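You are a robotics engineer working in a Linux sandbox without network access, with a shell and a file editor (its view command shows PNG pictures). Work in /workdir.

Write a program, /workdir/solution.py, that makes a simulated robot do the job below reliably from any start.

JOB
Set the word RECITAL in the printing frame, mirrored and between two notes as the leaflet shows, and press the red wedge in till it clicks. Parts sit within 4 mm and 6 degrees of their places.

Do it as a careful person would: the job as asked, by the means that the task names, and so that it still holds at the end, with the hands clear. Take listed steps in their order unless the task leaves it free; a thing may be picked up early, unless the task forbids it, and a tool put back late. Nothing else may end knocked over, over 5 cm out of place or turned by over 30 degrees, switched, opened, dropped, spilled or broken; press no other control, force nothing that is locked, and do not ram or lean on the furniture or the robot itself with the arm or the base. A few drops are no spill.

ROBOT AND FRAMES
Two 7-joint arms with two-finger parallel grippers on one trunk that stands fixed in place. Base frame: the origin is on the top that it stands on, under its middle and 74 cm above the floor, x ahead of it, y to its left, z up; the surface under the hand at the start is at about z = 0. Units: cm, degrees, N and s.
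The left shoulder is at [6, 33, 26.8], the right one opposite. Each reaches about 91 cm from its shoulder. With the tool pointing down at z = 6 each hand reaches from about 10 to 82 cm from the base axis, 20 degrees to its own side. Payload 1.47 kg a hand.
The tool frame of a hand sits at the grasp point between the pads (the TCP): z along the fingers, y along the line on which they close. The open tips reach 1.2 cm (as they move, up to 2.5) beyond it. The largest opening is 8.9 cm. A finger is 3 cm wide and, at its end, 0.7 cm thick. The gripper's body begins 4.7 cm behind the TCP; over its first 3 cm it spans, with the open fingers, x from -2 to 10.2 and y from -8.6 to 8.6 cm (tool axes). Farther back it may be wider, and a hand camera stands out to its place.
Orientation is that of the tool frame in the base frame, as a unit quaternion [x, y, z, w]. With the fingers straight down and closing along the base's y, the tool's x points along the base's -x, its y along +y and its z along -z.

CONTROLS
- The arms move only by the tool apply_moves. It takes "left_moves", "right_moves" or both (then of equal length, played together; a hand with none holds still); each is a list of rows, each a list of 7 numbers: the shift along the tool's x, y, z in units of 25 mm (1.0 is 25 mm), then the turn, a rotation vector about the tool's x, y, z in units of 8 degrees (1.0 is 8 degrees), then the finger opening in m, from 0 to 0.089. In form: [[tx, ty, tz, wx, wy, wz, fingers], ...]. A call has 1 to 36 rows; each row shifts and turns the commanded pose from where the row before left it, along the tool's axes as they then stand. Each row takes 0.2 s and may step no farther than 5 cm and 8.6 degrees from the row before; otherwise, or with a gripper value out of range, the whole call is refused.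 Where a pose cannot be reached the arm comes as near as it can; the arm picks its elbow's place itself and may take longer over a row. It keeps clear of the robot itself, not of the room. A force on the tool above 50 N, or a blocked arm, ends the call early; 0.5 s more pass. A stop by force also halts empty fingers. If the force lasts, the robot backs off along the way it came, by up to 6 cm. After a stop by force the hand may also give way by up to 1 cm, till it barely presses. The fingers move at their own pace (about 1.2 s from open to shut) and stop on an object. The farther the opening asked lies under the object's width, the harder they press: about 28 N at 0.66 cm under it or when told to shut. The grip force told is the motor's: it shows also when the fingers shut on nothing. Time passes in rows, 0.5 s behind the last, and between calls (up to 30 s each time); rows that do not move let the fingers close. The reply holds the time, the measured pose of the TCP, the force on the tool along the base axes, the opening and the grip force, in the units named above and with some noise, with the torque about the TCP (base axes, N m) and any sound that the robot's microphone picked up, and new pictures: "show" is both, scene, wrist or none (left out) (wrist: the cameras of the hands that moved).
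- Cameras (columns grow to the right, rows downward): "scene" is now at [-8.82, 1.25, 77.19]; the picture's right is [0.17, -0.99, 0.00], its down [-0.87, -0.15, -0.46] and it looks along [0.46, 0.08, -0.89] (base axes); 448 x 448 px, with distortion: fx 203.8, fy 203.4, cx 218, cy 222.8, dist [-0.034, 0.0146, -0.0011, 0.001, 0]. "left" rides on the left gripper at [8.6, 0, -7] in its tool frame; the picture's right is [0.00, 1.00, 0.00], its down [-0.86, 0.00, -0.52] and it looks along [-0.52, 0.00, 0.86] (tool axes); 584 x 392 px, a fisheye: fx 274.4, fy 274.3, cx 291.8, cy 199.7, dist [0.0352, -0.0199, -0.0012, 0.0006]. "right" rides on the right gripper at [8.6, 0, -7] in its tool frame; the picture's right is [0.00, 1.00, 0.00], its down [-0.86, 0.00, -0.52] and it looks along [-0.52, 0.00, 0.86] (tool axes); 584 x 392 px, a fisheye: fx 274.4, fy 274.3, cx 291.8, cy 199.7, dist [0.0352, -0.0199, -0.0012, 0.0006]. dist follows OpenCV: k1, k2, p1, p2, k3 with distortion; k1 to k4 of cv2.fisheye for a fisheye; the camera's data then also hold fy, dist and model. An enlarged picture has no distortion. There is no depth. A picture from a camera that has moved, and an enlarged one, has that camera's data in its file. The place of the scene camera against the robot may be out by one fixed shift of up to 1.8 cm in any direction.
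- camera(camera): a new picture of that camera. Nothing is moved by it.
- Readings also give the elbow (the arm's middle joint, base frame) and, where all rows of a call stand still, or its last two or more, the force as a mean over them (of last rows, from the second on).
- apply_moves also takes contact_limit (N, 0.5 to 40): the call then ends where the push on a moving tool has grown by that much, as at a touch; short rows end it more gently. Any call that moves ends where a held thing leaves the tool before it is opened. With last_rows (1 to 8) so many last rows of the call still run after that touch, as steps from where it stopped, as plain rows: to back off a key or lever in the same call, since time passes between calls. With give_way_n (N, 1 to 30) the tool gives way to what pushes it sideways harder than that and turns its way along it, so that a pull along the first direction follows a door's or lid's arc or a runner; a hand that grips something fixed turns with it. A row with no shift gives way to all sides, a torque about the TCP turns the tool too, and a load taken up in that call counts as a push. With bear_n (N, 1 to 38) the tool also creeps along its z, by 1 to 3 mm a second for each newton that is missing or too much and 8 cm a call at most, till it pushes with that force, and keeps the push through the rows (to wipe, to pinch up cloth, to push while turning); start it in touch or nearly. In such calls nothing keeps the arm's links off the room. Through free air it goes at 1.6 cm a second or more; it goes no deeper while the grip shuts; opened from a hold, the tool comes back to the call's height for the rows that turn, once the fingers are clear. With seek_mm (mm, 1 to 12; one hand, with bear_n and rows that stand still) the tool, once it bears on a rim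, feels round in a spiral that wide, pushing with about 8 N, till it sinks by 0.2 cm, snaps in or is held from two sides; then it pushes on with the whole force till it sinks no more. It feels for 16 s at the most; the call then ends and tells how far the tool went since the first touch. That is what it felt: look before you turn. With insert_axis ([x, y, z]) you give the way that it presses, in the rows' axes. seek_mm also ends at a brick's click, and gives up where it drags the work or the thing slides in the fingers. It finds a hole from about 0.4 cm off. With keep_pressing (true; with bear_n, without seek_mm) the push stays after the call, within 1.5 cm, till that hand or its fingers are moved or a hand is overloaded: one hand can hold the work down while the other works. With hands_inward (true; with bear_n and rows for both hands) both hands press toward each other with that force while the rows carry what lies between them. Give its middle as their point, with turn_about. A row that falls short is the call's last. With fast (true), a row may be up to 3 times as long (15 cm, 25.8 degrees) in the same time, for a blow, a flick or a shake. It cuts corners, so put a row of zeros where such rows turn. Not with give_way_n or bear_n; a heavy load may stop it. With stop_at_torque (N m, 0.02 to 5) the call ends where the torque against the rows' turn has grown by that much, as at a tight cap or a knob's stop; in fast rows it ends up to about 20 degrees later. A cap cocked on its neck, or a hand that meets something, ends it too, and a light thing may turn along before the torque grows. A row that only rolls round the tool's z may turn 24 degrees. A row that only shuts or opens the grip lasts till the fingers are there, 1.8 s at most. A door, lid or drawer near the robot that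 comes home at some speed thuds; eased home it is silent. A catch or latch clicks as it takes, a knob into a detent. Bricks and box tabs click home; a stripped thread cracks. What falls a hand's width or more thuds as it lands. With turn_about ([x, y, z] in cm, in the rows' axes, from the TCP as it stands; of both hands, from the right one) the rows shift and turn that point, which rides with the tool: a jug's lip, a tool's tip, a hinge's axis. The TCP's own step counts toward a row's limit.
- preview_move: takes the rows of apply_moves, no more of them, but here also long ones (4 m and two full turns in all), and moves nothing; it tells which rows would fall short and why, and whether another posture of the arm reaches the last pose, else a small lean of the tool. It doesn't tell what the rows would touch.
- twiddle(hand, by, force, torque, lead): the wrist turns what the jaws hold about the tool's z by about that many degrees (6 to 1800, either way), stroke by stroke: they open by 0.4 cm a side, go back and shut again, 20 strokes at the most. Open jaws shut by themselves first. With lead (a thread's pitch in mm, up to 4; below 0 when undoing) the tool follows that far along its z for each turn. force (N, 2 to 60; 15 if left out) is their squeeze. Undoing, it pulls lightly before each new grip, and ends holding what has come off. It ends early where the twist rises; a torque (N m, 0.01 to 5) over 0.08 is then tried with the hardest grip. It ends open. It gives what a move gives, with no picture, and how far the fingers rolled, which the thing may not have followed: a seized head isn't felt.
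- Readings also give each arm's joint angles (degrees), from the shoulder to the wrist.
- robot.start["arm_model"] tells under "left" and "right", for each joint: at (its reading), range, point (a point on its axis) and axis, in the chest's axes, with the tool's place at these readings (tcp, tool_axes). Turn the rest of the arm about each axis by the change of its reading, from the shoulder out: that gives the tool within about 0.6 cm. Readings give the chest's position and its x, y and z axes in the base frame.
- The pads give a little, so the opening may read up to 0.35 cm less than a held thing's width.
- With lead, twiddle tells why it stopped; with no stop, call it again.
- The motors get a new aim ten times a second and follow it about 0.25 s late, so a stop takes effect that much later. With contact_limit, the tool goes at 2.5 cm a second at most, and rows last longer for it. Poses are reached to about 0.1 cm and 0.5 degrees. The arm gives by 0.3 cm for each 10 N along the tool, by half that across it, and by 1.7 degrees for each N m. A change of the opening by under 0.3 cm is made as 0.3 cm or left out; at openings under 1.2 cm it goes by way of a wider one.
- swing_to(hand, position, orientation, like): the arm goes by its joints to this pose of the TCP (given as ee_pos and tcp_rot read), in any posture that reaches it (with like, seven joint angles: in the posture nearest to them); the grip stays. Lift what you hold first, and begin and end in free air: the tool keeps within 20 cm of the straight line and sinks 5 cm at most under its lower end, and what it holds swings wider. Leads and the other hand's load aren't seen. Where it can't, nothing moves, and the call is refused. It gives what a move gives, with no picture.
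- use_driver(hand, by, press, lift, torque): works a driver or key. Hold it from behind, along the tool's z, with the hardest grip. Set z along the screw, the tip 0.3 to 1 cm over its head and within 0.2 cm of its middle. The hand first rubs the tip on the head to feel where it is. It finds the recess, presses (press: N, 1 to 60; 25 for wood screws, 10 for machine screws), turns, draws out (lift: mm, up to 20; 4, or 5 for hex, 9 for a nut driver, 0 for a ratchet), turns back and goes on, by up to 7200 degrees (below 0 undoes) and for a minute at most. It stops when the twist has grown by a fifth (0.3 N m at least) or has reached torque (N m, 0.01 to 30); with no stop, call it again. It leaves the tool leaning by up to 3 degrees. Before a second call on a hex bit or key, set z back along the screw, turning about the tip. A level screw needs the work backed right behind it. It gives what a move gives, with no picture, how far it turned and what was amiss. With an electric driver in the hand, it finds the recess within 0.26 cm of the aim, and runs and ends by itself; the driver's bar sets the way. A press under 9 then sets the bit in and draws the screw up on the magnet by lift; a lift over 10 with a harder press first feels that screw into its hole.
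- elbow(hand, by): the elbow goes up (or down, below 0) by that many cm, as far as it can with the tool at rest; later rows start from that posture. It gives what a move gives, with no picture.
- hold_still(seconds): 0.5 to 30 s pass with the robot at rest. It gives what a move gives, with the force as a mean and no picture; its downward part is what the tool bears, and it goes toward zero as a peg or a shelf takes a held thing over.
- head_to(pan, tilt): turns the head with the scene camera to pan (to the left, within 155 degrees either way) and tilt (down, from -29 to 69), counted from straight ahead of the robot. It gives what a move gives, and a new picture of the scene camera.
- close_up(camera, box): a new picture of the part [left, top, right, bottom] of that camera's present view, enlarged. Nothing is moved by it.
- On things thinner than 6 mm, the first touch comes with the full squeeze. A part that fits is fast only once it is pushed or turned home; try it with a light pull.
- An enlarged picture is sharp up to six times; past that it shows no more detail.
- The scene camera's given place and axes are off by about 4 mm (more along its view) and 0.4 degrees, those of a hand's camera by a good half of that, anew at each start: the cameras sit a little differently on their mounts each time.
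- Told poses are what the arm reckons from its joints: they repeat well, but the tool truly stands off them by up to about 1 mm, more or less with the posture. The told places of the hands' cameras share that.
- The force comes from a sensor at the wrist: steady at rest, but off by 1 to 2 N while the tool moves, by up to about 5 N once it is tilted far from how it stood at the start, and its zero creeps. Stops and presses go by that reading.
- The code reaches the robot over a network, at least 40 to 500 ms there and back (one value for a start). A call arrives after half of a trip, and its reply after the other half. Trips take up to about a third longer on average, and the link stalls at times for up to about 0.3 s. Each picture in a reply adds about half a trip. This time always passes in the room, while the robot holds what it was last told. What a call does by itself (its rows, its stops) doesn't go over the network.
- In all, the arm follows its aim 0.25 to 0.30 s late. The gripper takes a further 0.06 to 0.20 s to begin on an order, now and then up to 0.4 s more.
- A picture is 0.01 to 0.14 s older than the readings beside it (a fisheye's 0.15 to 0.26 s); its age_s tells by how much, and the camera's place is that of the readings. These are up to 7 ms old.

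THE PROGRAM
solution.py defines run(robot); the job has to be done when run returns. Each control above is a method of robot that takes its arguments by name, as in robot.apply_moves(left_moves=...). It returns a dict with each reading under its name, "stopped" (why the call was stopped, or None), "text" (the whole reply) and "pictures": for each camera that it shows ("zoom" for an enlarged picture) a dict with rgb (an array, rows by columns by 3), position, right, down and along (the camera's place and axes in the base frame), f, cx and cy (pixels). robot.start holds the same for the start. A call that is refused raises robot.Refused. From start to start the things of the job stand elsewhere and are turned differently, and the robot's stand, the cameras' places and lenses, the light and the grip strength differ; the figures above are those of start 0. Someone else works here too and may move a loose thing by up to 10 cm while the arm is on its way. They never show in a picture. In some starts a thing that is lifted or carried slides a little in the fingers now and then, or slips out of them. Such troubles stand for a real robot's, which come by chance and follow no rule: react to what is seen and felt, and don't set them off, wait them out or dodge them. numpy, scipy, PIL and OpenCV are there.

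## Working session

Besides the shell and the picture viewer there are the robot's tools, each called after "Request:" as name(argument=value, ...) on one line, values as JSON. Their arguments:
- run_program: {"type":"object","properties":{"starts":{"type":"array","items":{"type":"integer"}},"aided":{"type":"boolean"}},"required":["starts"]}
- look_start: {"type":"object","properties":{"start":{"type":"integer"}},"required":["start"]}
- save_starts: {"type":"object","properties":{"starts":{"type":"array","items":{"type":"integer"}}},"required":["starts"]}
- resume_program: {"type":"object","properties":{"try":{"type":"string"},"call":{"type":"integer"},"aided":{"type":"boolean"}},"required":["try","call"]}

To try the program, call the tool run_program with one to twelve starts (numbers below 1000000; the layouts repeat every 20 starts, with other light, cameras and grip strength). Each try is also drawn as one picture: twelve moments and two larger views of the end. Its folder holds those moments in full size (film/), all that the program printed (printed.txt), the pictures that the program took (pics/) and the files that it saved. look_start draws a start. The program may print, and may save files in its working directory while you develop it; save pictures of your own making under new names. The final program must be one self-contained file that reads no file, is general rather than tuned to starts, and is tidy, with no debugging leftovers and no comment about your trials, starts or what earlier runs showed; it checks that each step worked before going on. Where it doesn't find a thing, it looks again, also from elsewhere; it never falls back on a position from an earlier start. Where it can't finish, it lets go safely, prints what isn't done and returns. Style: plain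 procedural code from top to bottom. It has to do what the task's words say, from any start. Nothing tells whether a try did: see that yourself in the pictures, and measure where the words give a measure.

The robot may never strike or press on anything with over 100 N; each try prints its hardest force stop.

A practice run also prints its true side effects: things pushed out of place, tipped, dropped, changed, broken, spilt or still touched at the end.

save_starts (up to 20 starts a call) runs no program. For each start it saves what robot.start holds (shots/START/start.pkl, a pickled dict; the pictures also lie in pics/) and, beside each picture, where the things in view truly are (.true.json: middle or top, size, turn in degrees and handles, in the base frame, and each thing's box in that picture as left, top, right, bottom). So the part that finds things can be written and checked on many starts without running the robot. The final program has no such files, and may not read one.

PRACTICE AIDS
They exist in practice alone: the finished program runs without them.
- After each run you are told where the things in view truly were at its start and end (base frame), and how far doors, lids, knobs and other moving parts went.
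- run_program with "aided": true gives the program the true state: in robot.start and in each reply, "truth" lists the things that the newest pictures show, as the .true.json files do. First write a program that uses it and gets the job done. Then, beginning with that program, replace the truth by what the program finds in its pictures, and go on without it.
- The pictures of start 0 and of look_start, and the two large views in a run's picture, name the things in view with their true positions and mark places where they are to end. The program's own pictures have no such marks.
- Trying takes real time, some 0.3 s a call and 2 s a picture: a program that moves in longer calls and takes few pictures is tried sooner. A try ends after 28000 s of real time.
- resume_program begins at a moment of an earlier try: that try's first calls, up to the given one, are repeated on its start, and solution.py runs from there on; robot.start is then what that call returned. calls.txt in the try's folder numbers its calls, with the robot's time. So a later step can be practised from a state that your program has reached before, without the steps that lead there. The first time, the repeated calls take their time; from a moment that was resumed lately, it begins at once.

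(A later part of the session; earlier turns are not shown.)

```bash
cd /workdir && cat dev/p3_fit.py dev/p4_move.py
```

```text
# ---------------------------------------------------------------- pictures

def project(picture, points):
    """The pixels at which points show."""
    v = (points - picture.place) @ picture.axes.T
    if picture.fisheye is None:
        return v[..., :2] / np.maximum(v[..., 2:], 1e-3) * picture.f + picture.centre
    radius = np.hypot(v[..., :1], v[..., 1:2]) + 1e-9
    angle = np.minimum(np.arctan2(radius, v[..., 2:]), 1.5)
    bent = angle * np.polyval([*picture.fisheye[::-1], 1], angle ** 2)
    return v[..., :2] / radius * bent * picture.f + picture.centre


def sample(picture, layer, points, outside=0.0):
    """The values of one of a picture's layers at a 2-d array of points."""
    pixels = np.clip(project(picture, points), -1e4, 1e4).astype(np.float32)
    return cv2.remap(layer, pixels, None, cv2.INTER_LINEAR, borderValue=outside)


def in_picture(picture, points, border=2):
    pixels = project(picture, points)
    return ((pixels > border) & (pixels < np.array(picture.rgb.shape[1::-1]) - 1 - border)).all(-1)


def white_balance(rgb):
    """Gains that make the table grey."""
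    pixels = rgb.reshape(-1, 3).astype(np.float32)
    light = pixels.mean(1)
    pale = (np.ptp(pixels, axis=1) < 0.25 * light) & (light > np.median(light)) & (pixels.max(1) < 250)
    colour = np.median(pixels[pale], axis=0) if pale.sum() > 500 else np.ones(3, np.float32)
    return colour.mean() / colour


def add_layers(picture, gains):
    """Tells for each pixel, from 0 to 1, how much it looks like wood or the wedge; and how light and unlike blue."""
    r, g, b = cv2.split(cv2.GaussianBlur((picture.rgb * gains).astype(np.float32), (0, 0), 0.7))
    brightness = np.minimum(r + b + 0.6 * cv2.GaussianBlur(r + b, (0, 0), 3) + 12, 420)
    redness = np.minimum(r - 2 * g + b, 2 * (r - b))
    edge = np.maximum(0.07 * brightness, 0.5 * cv2.dilate(redness, np.ones((5, 5))))
    picture.red = np.clip(1.5 * redness / edge - 1, 0, 1)
    picture.wood = np.clip(((r - b) / brightness - 0.055) / 0.055, 0, 1) * np.clip((g - b) / (abs(r - b) + 4) * 10 - 1.4, 0, 1)
    picture.light = r
    picture.unblue = 2.5 * r - 1.5 * b


# ---------------------------------------------------------------- fitting a part's model to a picture

def window(picture, place, scale, width):
    """A small pinhole view from the picture's camera, centred on place, with scale pixels to the cm."""
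    along = unit(place - picture.place)
    right = unit(np.cross(picture.axes[1], along))
    size = 2 * int(scale * width / 2)
    view = SimpleNamespace(place=picture.place, axes=np.array([right, np.cross(along, right), along]), fisheye=None,
                           f=scale * norm(place - picture.place), centre=(size - 1) / 2, size=size, scale=scale)
    steps = (np.arange(size) - view.centre) / scale
    view.points = place + steps[None, :, None] * view.axes[0] + steps[:, None, None] * view.axes[1]
    return view


def paint(canvas, view, kind, place, R, body=255, face=0):
    """Draws a part: its body and the flanks of its glyph in one shade, the glyph's face in another."""
    def pixels(points):
        return np.rint(project(view, place + points @ R.T) * 16).astype(np.int32)

    hull = cv2.convexHull(pixels(ROUNDED[kind]))
    tops = [pixels(line) for line in FACE[kind]]
    for line, top in zip(FACE[kind], tops):
        foot = pixels(line - RELIEF * UP)
        for flank in np.stack([top, np.roll(top, 1, 0), np.roll(foot, 1, 0), foot], 1):
            cv2.fillConvexPoly(canvas, flank, body, shift=4)
    cv2.fillConvexPoly(canvas, hull, body, shift=4)
    if tops and (view.place - place) @ R[:, 2] > SIZE[kind][2] / 2 + RELIEF:
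        cv2.fillPoly(canvas, tops, face, shift=4)
    return canvas


def paint_hull(canvas, view, points, shade):
    points = points[(points - view.place) @ view.axes[2] > 3]
    if len(points) > 2:
        cv2.fillConvexPoly(canvas, cv2.convexHull(np.rint(project(view, points)).astype(np.int32)), shade)


def paint_label(canvas, view, shade):
    label = np.column_stack([corners(LABEL_HALF) + [0, LABEL_Y], np.full(4, FRAME_TOP)])
    paint_hull(canvas, view, to_world(W.frame, label), shade)


def paint_near_walls(canvas, view):
    """Marks those of the frame's walls that stand between the camera and the slot."""
    eye = to_local(W.frame, view.place)
    for axis, sign in ((0, 1), (0, -1), (1, 1), (1, -1)):
        inner = sign * SLOT_HALF[axis] + SLOT_Y * axis
        if sign * (eye[axis] - inner) > 0:
            spans = [np.linspace(-half, half, 9) for half in FRAME_HALF]
            spans[axis] = (inner, sign * FRAME_HALF[axis])
            paint_hull(canvas, view, to_world(W.frame, lattice(*spans, (0, FRAME_TOP))), 1)


def blank(view):
    return np.zeros((view.size, view.size), np.uint8)


def soften(image, sigma):
    """Halves an image and blurs it by sigma pixels of the half."""
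    half = cv2.resize(image, None, fx=0.5, fy=0.5, interpolation=cv2.INTER_AREA).astype(np.float32)
    return cv2.GaussianBlur(half, (0, 0), sigma)


def evidence(picture, place, red, others, scale, width=7.2):
    """A window with the colour seen in it, the other parts behind place, and which pixels count."""
    view = window(picture, place, scale, width)
    view.seen = sample(picture, picture.red if red else picture.wood, view.points)
    view.behind = blank(view)
    covered = blank(view)
    paint_label(view.behind, view, 255 * (not red))
    for other in sorted(others, key=lambda part: -norm(part.place - view.place)):
        offset = view.axes @ (other.place - place)
        if norm(offset[:2]) > width:
            continue
        if other.place[2] > place[2] - 1 and offset[2] < 0:
            paint(covered, view, other.kind, other.place, other.R, 1, 1)
        else:
            paint(view.behind, view, other.kind, other.place, other.R, 255 * ((other.kind == 'wedge') == red))
    if place[2] < 3 and ground(place[None])[0] == SLOT_FLOOR:
        paint_near_walls(covered, view)
    view.counts = (in_picture(picture, view.points) & (covered == 0)).astype(np.float32)
    return view


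def refine(view, part, sigma, rounds, shifts=None, turns=None, height_weight=0.0, anchor=None):
    """Shifts and turns a part, along and about the given axes or all, until its drawing matches the view.

    Where the view leaves it open, the part keeps its height, or stays near the pose of an anchor.
    Its error is then the area left unmatched, and its misfit the share of that on and around itself.
    """
    blur = sigma * view.scale / 2
    seen = soften(view.seen, blur)
    weight = soften(view.counts, blur) * 2 / view.scale
    height = part.place[2] - lowest(part.kind, part.R)
    if shifts is None:
        shifts = view.axes * [[1], [1], [0.5 * norm(part.place - view.place)]]
    steps = 0.65 * sigma * block_diag(shifts, view.axes if turns is None else turns)

    def moved(pose, change):
        return pose[0] + change[:3], spin(change[3:]) @ pose[1]

    def residual(pose):
        drawn = soften(paint(view.behind.copy(), view, part.kind, *pose), blur) / 255
        pulls = [height_weight * (pose[0][2] - lowest(part.kind, pose[1]) - height)]
        if anchor:
            pulls = np.append(0.4 * (pose[0] - anchor.place), 0.8 * (pose[1] - anchor.R))
        return np.append((drawn - seen) * weight, pulls)

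    pose = part.place, part.R
    now = residual(pose)
    for _ in range(rounds):
        slopes = np.array([residual(moved(pose, step)) - residual(moved(pose, -step)) for step in steps]) / 2
        normal = slopes @ slopes.T
        change = -np.linalg.solve(normal + (2e-4 * np.trace(normal) + 1e-9) * np.eye(len(steps)), slopes @ now)
        trials = [moved(pose, np.clip(change * gain, -5, 5) @ steps) for gain in (0.5, 1.0, 2.0)]
        results = [residual(trial) for trial in trials]
        best = int(np.argmin([result @ result for result in results]))
        gained = now @ now - results[best] @ results[best]
        if gained > 0:
            pose, now = trials[best], results[best]
        if gained < 0.004 * (now @ now):
            break
    fitted = make_part(part.kind, *pose)
    fitted.error = now @ now
    shape = paint(blank(view), view, part.kind, *pose, 255, 255)
    near = soften(shape, 0.05 * view.scale) > 10
    fitted.misfit = (now[:near.size][near.ravel()] ** 2).sum() / max((shape > 0).sum() / view.scale ** 2, 0.1)
    if not shape.any() or view.counts[shape > 0].mean() < 0.4:
        fitted.misfit = 1.0
    return fitted


def first_guesses(picture, place, red, others):
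    """Tries every kind of part, resting every way, around place; gives the likeliest."""
    view = evidence(picture, place, red, others, 16, 9.0)
    seen = soften(view.seen * view.counts * (view.behind == 0), 0.7)
    small = window(picture, place, 16, 5.5)
    level = np.mean(levels_near(place))
    guesses = []
    for kind in ['wedge'] if red else WIDTH:
        for rest in RESTS:
            scores = []
            for R in turn(2, np.arange(0, 360, 15)) @ rest:
                drawn = soften(paint(blank(small), small, kind, place, R), 0.7) / 255
                match = cv2.matchTemplate(seen, drawn, cv2.TM_CCORR)
                _, peak, _, at = cv2.minMaxLoc(match)
                scores.append((2 * peak - (drawn ** 2).sum(), R, (np.array(at) - (len(match) - 1) / 2) / 8))
            for i, (score, R, shift) in enumerate(scores):
                if score >= max(scores[i - 1][0], scores[(i + 1) % len(scores)][0]):
                    ray = place + shift @ view.axes[:2] - view.place
                    height = lowest(kind, R) + level
                    guesses.append((score, make_part(kind, view.place + ray * (height - view.place[2]) / ray[2], R)))
    return [part for _, part in sorted(guesses, key=lambda guess: -guess[0])[:12]]


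def same_pose(a, b, degrees):
    """Whether two orientations of a part agree. The I and the wedge look the same when turned round."""
    halves = (0, 180) if a.kind in ('I', 'wedge') else (0,)
    return a.kind == b.kind and min(norm(turn_between(a.R @ turn(2, half), b.R)) for half in halves) < degrees


def ground(points):
    """The heights of the table, a board or the frame at points."""
    heights = np.zeros(len(points))
    for board in W.boards:
        heights[outside_by(board, BOARD_HALF, points) < 0] = BOARD_TOP
    heights[outside_by(W.frame, FRAME_HALF, points) < 0] = FRAME_TOP
    heights[(abs(to_local(W.frame, points)[:, :2] - [0, SLOT_Y]) < SLOT_HALF).all(1)] = SLOT_FLOOR
    return heights


def levels_near(place):
    return np.unique(ground(place + lattice((-2, 0, 2), (-2, 0, 2), [0])))


def lowered(part, R, level, eye):
    """A part slid along the line of sight until it rests, with the orientation R, on a level."""
    ray = part.place - eye
    return make_part(part.kind, eye + ray * (level + lowest(part.kind, R) - eye[2]) / ray[2], R)


def settle(view, part):
    """The part lying flat, unless it matches the view clearly better when it leans."""
    levels = levels_near(part.place)
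    flats = [refine(view, lowered(part, levelled(part.R), level, view.place), 0.05, 5, np.eye(3)[:2], [UP])
             for level in levels]
    for flat, level in zip(flats, levels):
        flat.error += 0.2 * (ground(flat.place[None])[0] != level)
    part.error += 0.3 if len(levels) == 1 or lean_of(part.R) < 6 else 0.04
    foot = part.place[2] - lowest(part.kind, part.R)
    level = min(levels, key=lambda z: abs(z - foot))
    if foot < level + 0.35:
        part.place = lowered(part, part.R, level, view.place).place
    return min(flats + [part], key=lambda fitted: fitted.error)


def recognise(picture, place, red, before=None):
    """The part that shows near place, or None. What was seen there before counts where the picture leaves doubt."""
    others = [part for part in known_parts() if part.in_row or norm(part.place - place) > 2]
    guesses = first_guesses(picture, place, red, others)
    coarse = evidence(picture, guesses[0].place, red, others, 24)
    guesses = [refine(coarse, part, 0.13, 7, height_weight=0.5) for part in guesses]
    best = min(guesses, key=lambda part: part.error)
    twins = turn(0, [0, 90, 180, 270]) if red else turn(2, [0, 180] if rest_of(best.R) == 0 else [0])
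    guesses += [refine(coarse, make_part(kind, best.place, best.R @ twin), 0.13, 5, height_weight=0.5)
                for kind in (['wedge'] if red else WIDTH) for twin in twins]
    guesses.sort(key=lambda part: part.error)
    if before:
        guesses.insert(1, refine(coarse, before, 0.13, 7, height_weight=0.5))
    distinct = [part for i, part in enumerate(guesses) if not any(same_pose(part, g, 25) for g in guesses[:i])]
    fine = evidence(picture, guesses[0].place, red, others, 64, 6.4)
    weight = (norm(place - picture.place) / 50) ** 2
    finalists = [settle(fine, refine(fine, part, 0.05, 8, height_weight=weight)) for part in distinct[:5]]
    for part in finalists:
        if before and same_pose(part, before, 20) and norm(part.place - before.place) < 1.2:
            part.error -= min(before.lead, 0.3) / 2
    best = min(finalists, key=lambda part: part.error)
    best.lead = min([part.error for part in finalists if not same_pose(part, best, 25)], default=9.0) - best.error
    best.sure = best.misfit < 0.03 and best.lead > (0.1 if red else 0.2)
    return best if best.misfit < 0.06 else None

# ---------------------------------------------------------------- moving

def do(control, **arguments):
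    """Calls one of the robot's controls, keeps its readings and listens for a click."""
    reply = getattr(W.robot, control)(**arguments)
    W.now.update(reply)
    W.clicked = W.clicked or bool(re.search('heard:.*(click|snap)', reply['text']))
    return reply


def tool(hand):
    return np.array(W.now[hand + '_ee_pos'], float), Rotation.from_quat(W.now[hand + '_tcp_rot']).as_matrix()


def joints_of(hand):
    return np.array(W.now[hand + '_joint angles'], float)


def rows_to(hand, place, R, step):
    """Rows that lead the tool straight to a pose, in steps of at most step."""
    start, R0 = tool(hand)
    rotation = turn_between(R0, R)
    count = int(max(norm(place - start) / step, norm(rotation) / 5)) + 1
    shifts = [(place - start) @ R0 @ spin(np.radians(rotation) * i / count) for i in range(count)]
    return [np.r_[shift / count / 2.5, rotation / count / 8, W.opening[hand] / 100].tolist() for shift in shifts]


def glide(hand, place, R, step=1.5, **options):
    """Moves the tool straight to a pose; tells whether it got there."""
    rows = rows_to(hand, place, R, step)
    for first in range(0, len(rows), 36):
        if do('apply_moves', **{hand + '_moves': rows[first:first + 36]}, **options)['stopped']:
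            return False
    return norm(tool(hand)[0] - place) < 0.3


def check_reach(hand, place, R):
    """Makes sure that the arm can glide from its present posture to a pose."""
    preview = do('preview_move', **{hand + '_moves': rows_to(hand, place, R, 1.5)})
    if 'every row is in reach' not in preview['text']:
        W.refused.append((hand, joints_of(hand)))
        raise Trouble('the arm does not get there from this posture')


def set_fingers(hand, opening):
    if abs(opening - W.opening[hand]) > 0.05:
        W.opening[hand] = opening
        do('apply_moves', **{hand + '_moves': [[0, 0, 0, 0, 0, 0, float(opening) / 100]]})


def rise(hand, height):
    """Takes the tool straight up, if it is below a height."""
    place, R = tool(hand)
    if place[2] < height - 0.5:
        glide(hand, np.array([*place[:2], height]), R)


def follow(hand, route):
    """Swings the arm through postures, in short stretches; tells whether the robot accepted them all."""
    for via in route:
        start = joints_of(hand)
        count = int((abs(via - start) / [50, 50, 50, 50, 60, 60, 150]).max()) + 1
        for joints in np.linspace(start, via, count + 1)[1:]:
            place, R, _ = forward(hand, joints)
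            try:
                reply = do('swing_to', hand=hand, position=place.tolist(), like=joints.tolist(),
                           orientation=Rotation.from_matrix(R).as_quat().tolist())
            except W.robot.Refused:
                W.refused.append((hand, joints))
                return False
            if reply['stopped']:
                raise Trouble('the arm was stopped on its way: ' + reply['stopped'])
    return True


def travel(hand, goal, floor=CRUISE):
    """Takes an arm to a posture, after parking the other one."""
    if W.working not in (None, hand):
        park(W.working)
    W.working = hand
    for attempt in range(3):
        if abs(goal - joints_of(hand)).max() < 1:
            return
        route = find_route(hand, joints_of(hand), goal, floor, attempt > 0)
        if route and follow(hand, route):
            do('hold_still', seconds=0.5)
            return
    W.refused.append((hand, goal))
    raise Trouble('the arm found no way')


def park(hand, floor=CRUISE):
    travel(hand, PARKED, floor)
    W.working = None


def cheapest_posture(hand, place, R, floor=CRUISE):
    """The cost and the joint angles of the best posture for a pose, or None."""
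    joints, costs = postures(hand, place, R, floor)
    if not len(joints):
        return None
    costs = costs + norm(joints - joints_of(hand)) / 200
    return costs.min(), joints[costs.argmin()]
```

```bash
cd /workdir && cat dev/p5_see.py dev/p6_plan.py
```

```text
# ---------------------------------------------------------------- looking

def remounted(camera, change):
    """A camera's place and axes after a shift and a turn in its own axes."""
    return camera.place + change[:3] @ camera.axes, spin(np.radians(change[3:])) @ camera.axes


def lens_of(raw):
    return dict(f=np.array([raw['f'], raw.get('fy', raw['f'])]), centre=np.array([raw['cx'], raw['cy']]),
                fisheye=raw['dist'] if raw.get('model') == 'fisheye' else None)


def hand_camera(hand, raw):
    """A hand's camera, in the tool's axes, as one of its pictures tells it."""
    place, R = tool(hand)
    return SimpleNamespace(place=(raw['position'] - place) @ R, size=np.array(raw['rgb'].shape[1::-1]), lens=lens_of(raw),
                           axes=np.array([raw['right'], raw['down'], raw['along']]) @ R, gains=white_balance(raw['rgb']))


def view_from(hand, lens):
    place, R = tool(hand)
    return SimpleNamespace(place=place + R @ W.cameras[hand].place, axes=W.cameras[hand].axes @ R.T, **lens)


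def as_picture(hand, raw):
    picture = view_from(hand, lens_of(raw))
    picture.rgb = raw['rgb']
    add_layers(picture, W.cameras[hand].gains)
    return picture


def wide_picture(hand):
    return as_picture(hand, do('camera', camera=hand)['pictures'][hand])


def close_picture(hand, place, width=9.5):
    """An enlarged picture of what lies around place."""
    view, size = view_from(hand, W.cameras[hand].lens), W.cameras[hand].size
    side = int(np.clip(view.f[0] * width / norm(place - view.place), 98, size.min()))
    left, top = np.clip(project(view, place) - side / 2, 0, size - side).astype(int).tolist()
    return as_picture(hand, do('close_up', camera=hand, box=[left, top, left + side, top + side])['pictures']['zoom'])


def aim(hands, place, distance, heading, tilts=(0, 15, -15, 30), floor=CRUISE):
    """Points one of the hands' cameras at place, if possible from the side of heading; gives that hand."""
    options = []
    for hand in hands:
        for off, tilt in lattice(np.arange(-180, 180, 30), tilts):
            R, camera = down(heading + off, tilt), W.cameras[hand]
            found = cheapest_posture(hand, place - R @ (camera.place + distance * camera.axes[2]), R, floor)
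            if found:
                options.append((found[0] + abs(off) / 15 + abs(tilt) / 10, hand, found[1]))
    if not options:
        raise Trouble('no camera can look there')
    _, hand, joints = min(options, key=lambda option: option[0])
    travel(hand, joints, floor)
    return hand


# ---------------------------------------------------------------- finding the frame, the boards and the leaflet

def rim(half, z):
    """Points round a level rectangle."""
    return np.vstack([lattice(np.linspace(-0.9, 0.9, 7) * half[0], (-half[1], half[1]), [z]),
                      lattice((-half[0], half[0]), np.linspace(-0.8, 0.8, 4) * half[1], [z])])


def locate(picture, layer, inside, outside, xs, ys, headings):
    """Finds a thing on the table by a layer that is high at its inside points and low at its outside points."""
    points = np.vstack([inside, outside])
    weights = np.r_[np.full(len(inside), 1 / len(inside)), np.full(len(outside), -1 / len(outside))]
    step, swivel = xs[1] - xs[0], headings[1] - headings[0]
    for _ in range(3):
        spots = lattice(xs, ys, [0])
        scores = np.array([sample(picture, layer, spots[:, None] + points @ turn(2, h).T) @ weights for h in headings])
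        k, i = np.unravel_index(scores.argmax(), scores.shape)
        thing = flat_thing(*spots[i, :2], headings[k])
        step, swivel, around = step / 3, swivel / 3, np.arange(-4, 5)
        xs, ys, headings = spots[i, 0] + around * step, spots[i, 1] + around * step, headings[k] + around * swivel
    thing.score = scores.max()
    return thing


def darkness(picture, layer):
    return np.clip(1 - layer / np.percentile(picture.light, 70), 0, 0.8)


def locate_frame(picture):
    """The frame is dark blue but for the light label on its front wall."""
    inside = np.vstack([rim(FRAME_HALF - 0.5, FRAME_TOP), lattice(range(-8, 9, 2), [-1.2, 1.2], [FRAME_TOP])])
    outside = np.vstack([rim(FRAME_HALF + 0.6, FRAME_TOP), rim(FRAME_HALF + 1.5, FRAME_TOP)])
    dark = darkness(picture, picture.unblue)
    frame = locate(picture, dark, inside, outside, np.arange(10, 46, 1.2), np.arange(-30, 40, 1.2), np.arange(0, 180, 6.0))
    label = lattice(np.linspace(-2.5, 2.5, 11), [LABEL_Y - 0.4, LABEL_Y - 0.1], [FRAME_TOP])
    front, back = sample(picture, dark, to_world(frame, [label, label * [1, -1, 1]])).mean(1)
    if front > back:
        frame.R = frame.R @ turn(2, 180)
    return frame if frame.score > 0.25 and abs(front - back) > 0.2 else None


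def locate_boards(picture):
    """A dark board lies on either side of the frame."""
    inside = np.vstack([rim(BOARD_HALF - inset, BOARD_TOP) for inset in (0.4, 1.5, 5)])
    outside = np.vstack([rim(BOARD_HALF + outset, BOARD_TOP) for outset in (0.4, 1.5)])
    boards = [locate(picture, darkness(picture, picture.light), inside, outside, np.arange(15, 46, 1.5),
                     W.frame.place[1] + side * np.arange(12, 42, 1.5), np.arange(-30, 31, 5.0)) for side in (1, -1)]
    return [board for board in boards if board.score > 0.12]


def locate_leaflet(picture):
    """The leaflet stands behind the work and has two dark drawings of the frame near its foot."""
    def on_face(us, zs):
        u, z = lattice(us, zs).T
        return np.column_stack([u, LEAFLET_HALF_DEPTH * (z / LEAFLET_HEIGHT - 1), z])

    inside = on_face([-9.8, -7, -4, -1, 2.6, 5.4, 8, 12, 15, 18.2], [4.4, 5.4, 6.6])
    outside = np.vstack([on_face(range(-12, 20, 3), [1, 2.2]), on_face([-12.8, -11.6, 3.9, 19.8], [4, 5.5, 7]),
                         on_face(range(-9, 20, 4), [8.8])])
    leaflet = locate(picture, darkness(picture, picture.light), inside, outside, np.arange(46, 72, 1.0),
                     W.frame.place[1] + np.arange(-25, 26, 1.0), np.arange(-114, -65, 4.0))
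    return leaflet if leaflet.score > 0.2 else None


def frame_edges(picture, frame, reach):
    """Points of the frame's outline, up to reach from where expected: ray, outward normal, distance and height."""
    offsets = np.arange(-reach - 0.3, reach + 0.3, 0.02)
    edges = []
    for axis, sign in ((0, 1), (0, -1), (1, 1), (1, -1)):
        normal, length = sign * np.eye(3)[axis], FRAME_HALF[1 - axis] - 0.5
        z = FRAME_TOP if to_local(frame, picture.place) @ normal < FRAME_HALF[axis] else 0.0
        line = normal * FRAME_HALF[axis] + z * UP + np.arange(-length, length, 0.2)[:, None] * np.eye(3)[1 - axis]
        points = to_world(frame, line[:, None] + offsets[:, None] * normal)
        light = cv2.blur(sample(picture, picture.unblue, points), (3, 1))
        no_wood = sample(picture, picture.wood + picture.red, points) < 0.3
        slope = (light[:, 19:-11] - light[:, 11:-19]) * no_wood[:, 15:-15] * no_wood[:, 30:]
        for i in np.flatnonzero((slope.max(1) > 15) & in_picture(picture, points, 4).all(1)):
            crest = np.maximum(slope[i] - 0.6 * slope[i].max(), 0) * (abs(offsets - offsets[slope[i].argmax()]) < 0.2)[:-30]
            ray = picture.axes @ (crest @ points[i, 15:-15] / crest.sum() - picture.place)
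            edges.append([*ray, *normal, FRAME_HALF[axis], z])
    return np.reshape(edges, (-1, 8))


def edge_errors(picture, edges, frame, mount):
    """By how much edge points miss the frame's outline."""
    eye, axes = remounted(picture, mount)
    rays = edges[:, :3] @ axes
    points = eye + rays * ((edges[:, 7] - eye[2]) / rays[:, 2])[:, None]
    return (to_local(frame, points) * edges[:, 3:6]).sum(1) - edges[:, 6]


def fit_frame(pictures, frame, mount_doubt=1e-4):
    """The frame fitted to its outline in some pictures, or None; and the shift and turn of the camera's mount."""
    start = np.array([*frame.place[:2], heading_of(frame.R[:, 0]), 0, 0, 0, 0, 0, 0])
    doubt = np.r_[5, 5, 20, np.full(6, mount_doubt)]

    def errors(change):
        values = start + change * doubt
        return np.concatenate([edge_errors(picture, points, flat_thing(*values[:3]), values[3:])
                               for picture, points in zip(pictures, edges)])

    change = np.zeros(9)
    for reach, scale in ((0.9, 0.1), (0.6, 0.03)):
        edges = [frame_edges(picture, frame, reach) for picture in pictures]
        if min(len(points) for points in edges) < 50:
            return None, None
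        for _ in range(4):
            weights = 1 / np.hypot(1, errors(change) / scale)
            change = least_squares(lambda c: np.r_[errors(c) * weights, 0.2 * c], change, max_nfev=3).x
        frame = flat_thing(*(start + change * doubt)[:3])
    if (abs(errors(change)) < 0.08).mean() < 0.6:
        return None, None
    return frame, (change * doubt)[3:]


def adopt_frame(frame):
    """Takes a new place of the frame, and with it of the parts that are set."""
    for part in W.row:
        part.place, part.R = to_world(frame, to_local(W.frame, part.place)), frame.R @ W.frame.R.T @ part.R
    W.frame = frame


OVERVIEWS = [((36, 5, 0), 180), ((36, -12, 0), 150), ((36, 20, 0), 210), ((28, 0, 0), 90), ((28, 10, 0), 270)]


def find_layout():
    """Looks down on the table from high up until the frame, the leaflet and the boards are found."""
    for place, heading in OVERVIEWS:
        hand = aim(['left'], np.array(place), 52, heading, [10], LEAFLET_HEIGHT + 3)
        picture = wide_picture(hand)
        W.frame = locate_frame(picture)
        W.leaflet = W.frame and locate_leaflet(picture)
        if W.leaflet:
            W.boards = locate_boards(picture)
            W.middle = np.mean([thing.place[1] for thing in [W.frame] + W.boards])
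            return hand, picture
    raise Trouble('the frame and the leaflet were not found')


def find_frame(hand):
    """Looks for the frame anew."""
    for place, heading in OVERVIEWS:
        aim([hand], np.array(place), 52, heading, [10])
        frame = locate_frame(wide_picture(hand))
        if frame:
            return adopt_frame(frame)
    raise Trouble('the frame was not found')


def calibrate(hand):
    """Measures the frame from three sides, which also tells how the hand's camera really sits."""
    for _ in range(3):
        pictures = []
        for distance, side in ((30, 90), (21, 0), (21, 180)):
            aim([hand], to_world(W.frame, FRAME_TOP * UP), distance, heading_of(W.frame.R[:, 0]) + side, [0])
            pictures.append(wide_picture(hand))
        frame, mount = fit_frame(pictures, W.frame, 0.25)
        if frame:
            camera = W.cameras[hand]
            camera.place, camera.axes = remounted(camera, mount)
            return adopt_frame(frame)
        find_frame(hand)
    raise Trouble('the frame could not be measured')


# ---------------------------------------------------------------- finding the parts

def unexplained(picture):
    """The places at which wood or red shows that nothing known accounts for, and whether each is red."""
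    known = np.zeros(picture.rgb.shape[:2], np.uint8)
    for part in known_parts():
        paint(known, picture, part.kind, part.place, part.R, 1, 1)
    paint_label(known, picture, 1)
    free = 1 - cv2.dilate(known, np.ones((5, 5))).astype(np.float32)
    xs, ys = np.arange(-10, 70, 0.2), W.middle + np.arange(-64, 64, 0.2)
    points = lattice(xs, ys, [1.8]).reshape(len(xs), len(ys), 3)
    found = []
    for red in (False, True):
        mask = (sample(picture, free * (picture.red if red else picture.wood), points) > 0.5).astype(np.uint8)
        for operation, size in ((cv2.MORPH_CLOSE, 7), (cv2.MORPH_OPEN, 5)):
            mask = cv2.morphologyEx(mask, operation, cv2.getStructuringElement(cv2.MORPH_ELLIPSE, (size, size)))
        _, _, stats, centres = cv2.connectedComponentsWithStats(mask)
        for (_, _, width, height, area), (j, i) in zip(stats[1:], centres[1:]):
            place = points[int(i), int(j)]
            sight_line = np.linspace(place, picture.place, 60)
            at_work = -4 < place[0] < W.leaflet.place[0] and abs(place[1] - W.middle) < 52
            if area > 55 and max(width, height) < 50 and at_work and leaflet_gap(sight_line).min() > 0.3:
                found.append((place, red))
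    return found


def examine(hand, place, red, before=None):
    """Makes out the part at place in an enlarged picture and notes it; gives it, or None."""
    part = recognise(close_picture(hand, place), place, red, before)
    if part:
        W.loose = [other for other in W.loose if norm(other.place - part.place) > 1.8] + [part]
    return part


def survey(hand, picture=None):
    """Notes the parts in a camera's view that are not known yet; gives the places that stay in doubt."""
    doubtful = []
    for place, red in unexplained(picture or wide_picture(hand)):
        if all(norm(part.place - place) > 1.5 for part in known_parts()) and not examine(hand, place, red):
            doubtful.append((place, red))
    return doubtful


def look_closer(place, red, heading, before=None):
    """Examines what lies at place, aslant from the side of heading."""
    try:
        return examine(aim(SIDE, place, 22, heading, (-12, 0, 15, 30)), place, red, before)
    except Trouble:
        return before


def make_sure(part):
    """Looks at a part from further sides until there is no doubt about it; gives it, or None."""
    red = part.kind == 'wedge'
    telling_side = heading_of(part.R[:, 1 if red else 2])
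    for off in (0, 90, 180, 270):
        if part and not part.sure:
            forget(part)
            W.last_seen = part.place
            part = look_closer(part.place, red, telling_side + off, part)
    return part


def find(kind):
    """A loose part of a kind. If none is known, looks where one was lost, then all over the table."""
    def candidates():
        return [part for part in W.loose if part.kind == kind]

    areas = [np.array([x, W.middle + y, 0.0]) for x in (32, 12) for y in (0, 25, -25, 42, -42)]
    if W.last_seen is not None:
        areas = [W.last_seen * [1, 1, 0]] * 2 + sorted(areas, key=lambda area: norm(area - W.last_seen))
    for number, area in enumerate(areas * 2):
        if candidates() and W.last_seen is None:
            break
        W.last_seen = None
        heading = 180 + 135 * number
        try:
            doubtful = survey(aim(SIDE, area, 38, heading))
        except Trouble:
            continue
        for place, red in doubtful:
            if not candidates() and red == (kind == 'wedge') and norm(place - area) < 25:
                look_closer(place, red, heading + 90)
        for part in W.loose:
            if not candidates() and kind != 'wedge' and norm(part.place - area) < 25:
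                make_sure(part)
                W.last_seen = None
    if not candidates():
        raise Failure(f'the {kind} was not found')
    return max(reversed(candidates()), key=lambda part: (outside_by(W.frame, FRAME_HALF, part.place) < 0, part.sure))

# ---------------------------------------------------------------- planning grips

HOVER = 8.2  # the height of the fingertips from which they go down to a part or a place
PAD_INSET = 0.2  # the pads end this far from a part's left face, clear of its neighbour in the row
OPEN_BY = 1.3


def tool_for(held, place, R):
    """The tool's pose that puts a held part, given in the tool's axes, in a pose."""
    R_tool = R @ held.R.T
    return place - R_tool @ held.place, R_tool


def slot_pose(kind, gap=0.0):
    """The pose of the next part in the slot, a gap to the right of its place."""
    x = sum(SIZE[part.kind][0] for part in W.row) - SLOT_HALF[0] + gap + SIZE[kind][0] / 2
    return to_world(W.frame, [x, SLOT_Y, SLOT_FLOOR + SIZE[kind][2] / 2]), W.frame.R


def hover_over(place, R, way=UP):
    """The tool's place, back along a way, from which it comes down to a pose."""
    return place + way * max(3, (HOVER - place[2] - 3 * R[2, 2]) / way[2])


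def is_free(place, R, way, opening, part=None):
    """Whether the hand gets down to a pose without touching anything but the part."""
    points = place + hand_points(opening) @ R.T
    return table_gap(np.vstack([points + back * way for back in (0, 1.5, 3)]), part).min() > 0.04


def reach(hand, place, R, way=UP):
    """The cost and the joint angles of the best posture from which to come down to a pose, or None."""
    low, low_costs = postures(hand, place, R, -9)
    high, high_costs = postures(hand, hover_over(place, R, way), R, CRUISE) if len(low) else (low, None)
    if not len(high):
        return None
    apart = cdist(high, low)
    costs = np.where(apart < 55, low_costs + apart / 25, np.inf).min(1) + high_costs
    costs += norm(high - joints_of(hand)) / 100
    return (costs.min(), high[costs.argmin()]) if np.isfinite(costs.min()) else None


def make_grip(part, offset, axes, width, up, rest, cost):
    """A grip given in the part's axes. It is to leave the part in a rest, or in the slot if that is None."""
    return SimpleNamespace(place=to_world(part, offset), R=part.R @ axes, width=width, way=part.R @ up, rest=rest,
                           held=make_part(part.kind, -np.array(offset) @ axes, axes.T), cost=cost)


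def setting_grips(part):
    """Grips on an upright part's front and back, so high that it can go straight into the slot."""
    size = SIZE[part.kind]
    for half_turn in (0, 180) if part.kind in ('I', 'wedge') else (0,):
        twin = make_part(part.kind, part.place, part.R @ turn(2, half_turn))
        for heading, depth in lattice((0, 180), (1.0, 0.7)):
            aside = 0 if part.kind == 'wedge' else PAD_HALF_WIDTH + PAD_INSET - size[0] / 2
            offset = [aside, 0, size[2] / 2 - depth + fingertip(size[1])]
            yield make_grip(twin, offset, down(heading), size[1], UP, None, 15 * (1 - depth))


def leaning_grips(part, toward, angles, rest):
    """Grips with the hand leaning toward one of the part's level axes, its pads clear of the old and new ground."""
    up = RESTS[rest_of(part.R)][2]
    closing = np.cross(up, toward)
    points = OUTLINE[part.kind]
    width, middle = np.ptp(points @ closing), ((points @ closing).max() + (points @ closing).min()) / 2
    for angle, side, margin in lattice(angles, (1, -1), (0.25, 0.55)):
        back = np.cos(np.radians(angle)) * up + np.sin(np.radians(angle)) * toward
        axes = np.column_stack([np.cross(back, side * closing), side * closing, -back])
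        tip = middle * closing
        for ground in [up] if rest[2] @ up else [up, toward]:
            tip = tip + ground * max(-0.2, (points @ ground).min() + margin + PAD_HALF_WIDTH * abs(axes[:, 0] @ ground))
        if ((BODY[part.kind] - tip) @ back).max() > 0.4:
            cost = 6 * margin + 2 * (1 - abs(closing[1])) + (angle / 20 if rest[2] @ up else abs(angle - 45) / 10)
            yield make_grip(part, tip + fingertip(width) * back, axes, width, up, rest, cost)


def useful_grips(part):
    """Grips that bring a part on: into the slot, or by a quarter turn nearer to upright."""
    now = rest_of(part.R)
    if now == 0:
        return list(setting_grips(part))
    return [grip for rest, needed in zip(RESTS, TURNS_NEEDED) if needed == TURNS_NEEDED[now] - 1
            for grip in leaning_grips(part, rest[2], (25, 30, 35, 55, 60, 65), rest)]


def carrying_grips(part):
    """Grips that take a part, resting as it does, to a handier place."""
    rest = RESTS[rest_of(part.R)]
    return [grip for toward in (rest[0], -rest[0], rest[1], -rest[1])
            for grip in leaning_grips(part, toward, (0, 18, 35, 50), rest)]


def workable(part, grips):
    """Those of the grips that an arm can take, each with its hand and posture, the best first."""
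    plans = []
    for grip in grips:
        if grip.way[2] < 0.6 or not is_free(grip.place, grip.R, grip.way, grip.width + OPEN_BY, part):
            continue
        for hand in SIDE:
            start = reach(hand, grip.place, grip.R, grip.way)
            end = start and (reach(hand, *tool_for(grip.held, *slot_pose(part.kind))) if grip.rest is None else [0])
            if end:
                plans.append(SimpleNamespace(**{**vars(grip), 'hand': hand, 'joints': start[1],
                                                'cost': grip.cost + start[0] + end[0]}))
    return sorted(plans, key=lambda plan: plan.cost)


def free_spots(hand):
    """Level places with room around them, the handiest first."""
    spots = lattice(np.arange(16, 44, 2), W.middle + np.arange(-44, 45, 2), [0])
    room = np.minimum(outside_by(W.frame, FRAME_HALF, spots), leaflet_gap(spots) - 3)
    for place in [part.place for part in known_parts()] + W.blocked:
        room = np.minimum(room, norm(spots[:, :2] - place[:2]) - 2)
    for board in W.boards:
        beyond = outside_by(board, BOARD_HALF, spots)
        spots[beyond < 0, 2] = BOARD_TOP
        room[abs(beyond) < 3.2] = 0
    costs = norm(spots - [34, 18 * SIDE[hand], 0]) / 4 - np.minimum(room, 8)
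    return spots[room > 3.5][np.argsort(costs[room > 3.5])]


def find_stage(hand, held, width, rest, anywhere=False):
    """Where to put a held part down in a rest so that it can be brought on: its pose there, and the posture."""
    for spot in free_spots(hand)[:60:4]:
        options = []
        for R in turn(2, np.arange(0, 360, 30)) @ rest:
            staged = make_part(held.kind, spot + lowest(held.kind, R) * UP, R)
            pose = tool_for(held, staged.place, R)
            found = is_free(pose[0] + 0.3 * UP, pose[1], UP, width + OPEN_BY) and reach(hand, *pose)
            if found:
                options.append((found[0], staged, found[1]))
        for _, staged, joints in sorted(options, key=lambda option: option[0])[:5]:
            if anywhere or workable(staged, useful_grips(staged)):
                return staged, joints
    return None


def make_plan(part):
    """The grip by which a part is taken next."""
    for grips in (useful_grips, carrying_grips):
        for plan in workable(part, grips(part))[:4]:
            if plan.rest is None or find_stage(plan.hand, plan.held, plan.width, plan.rest):
                return plan
    return None
```

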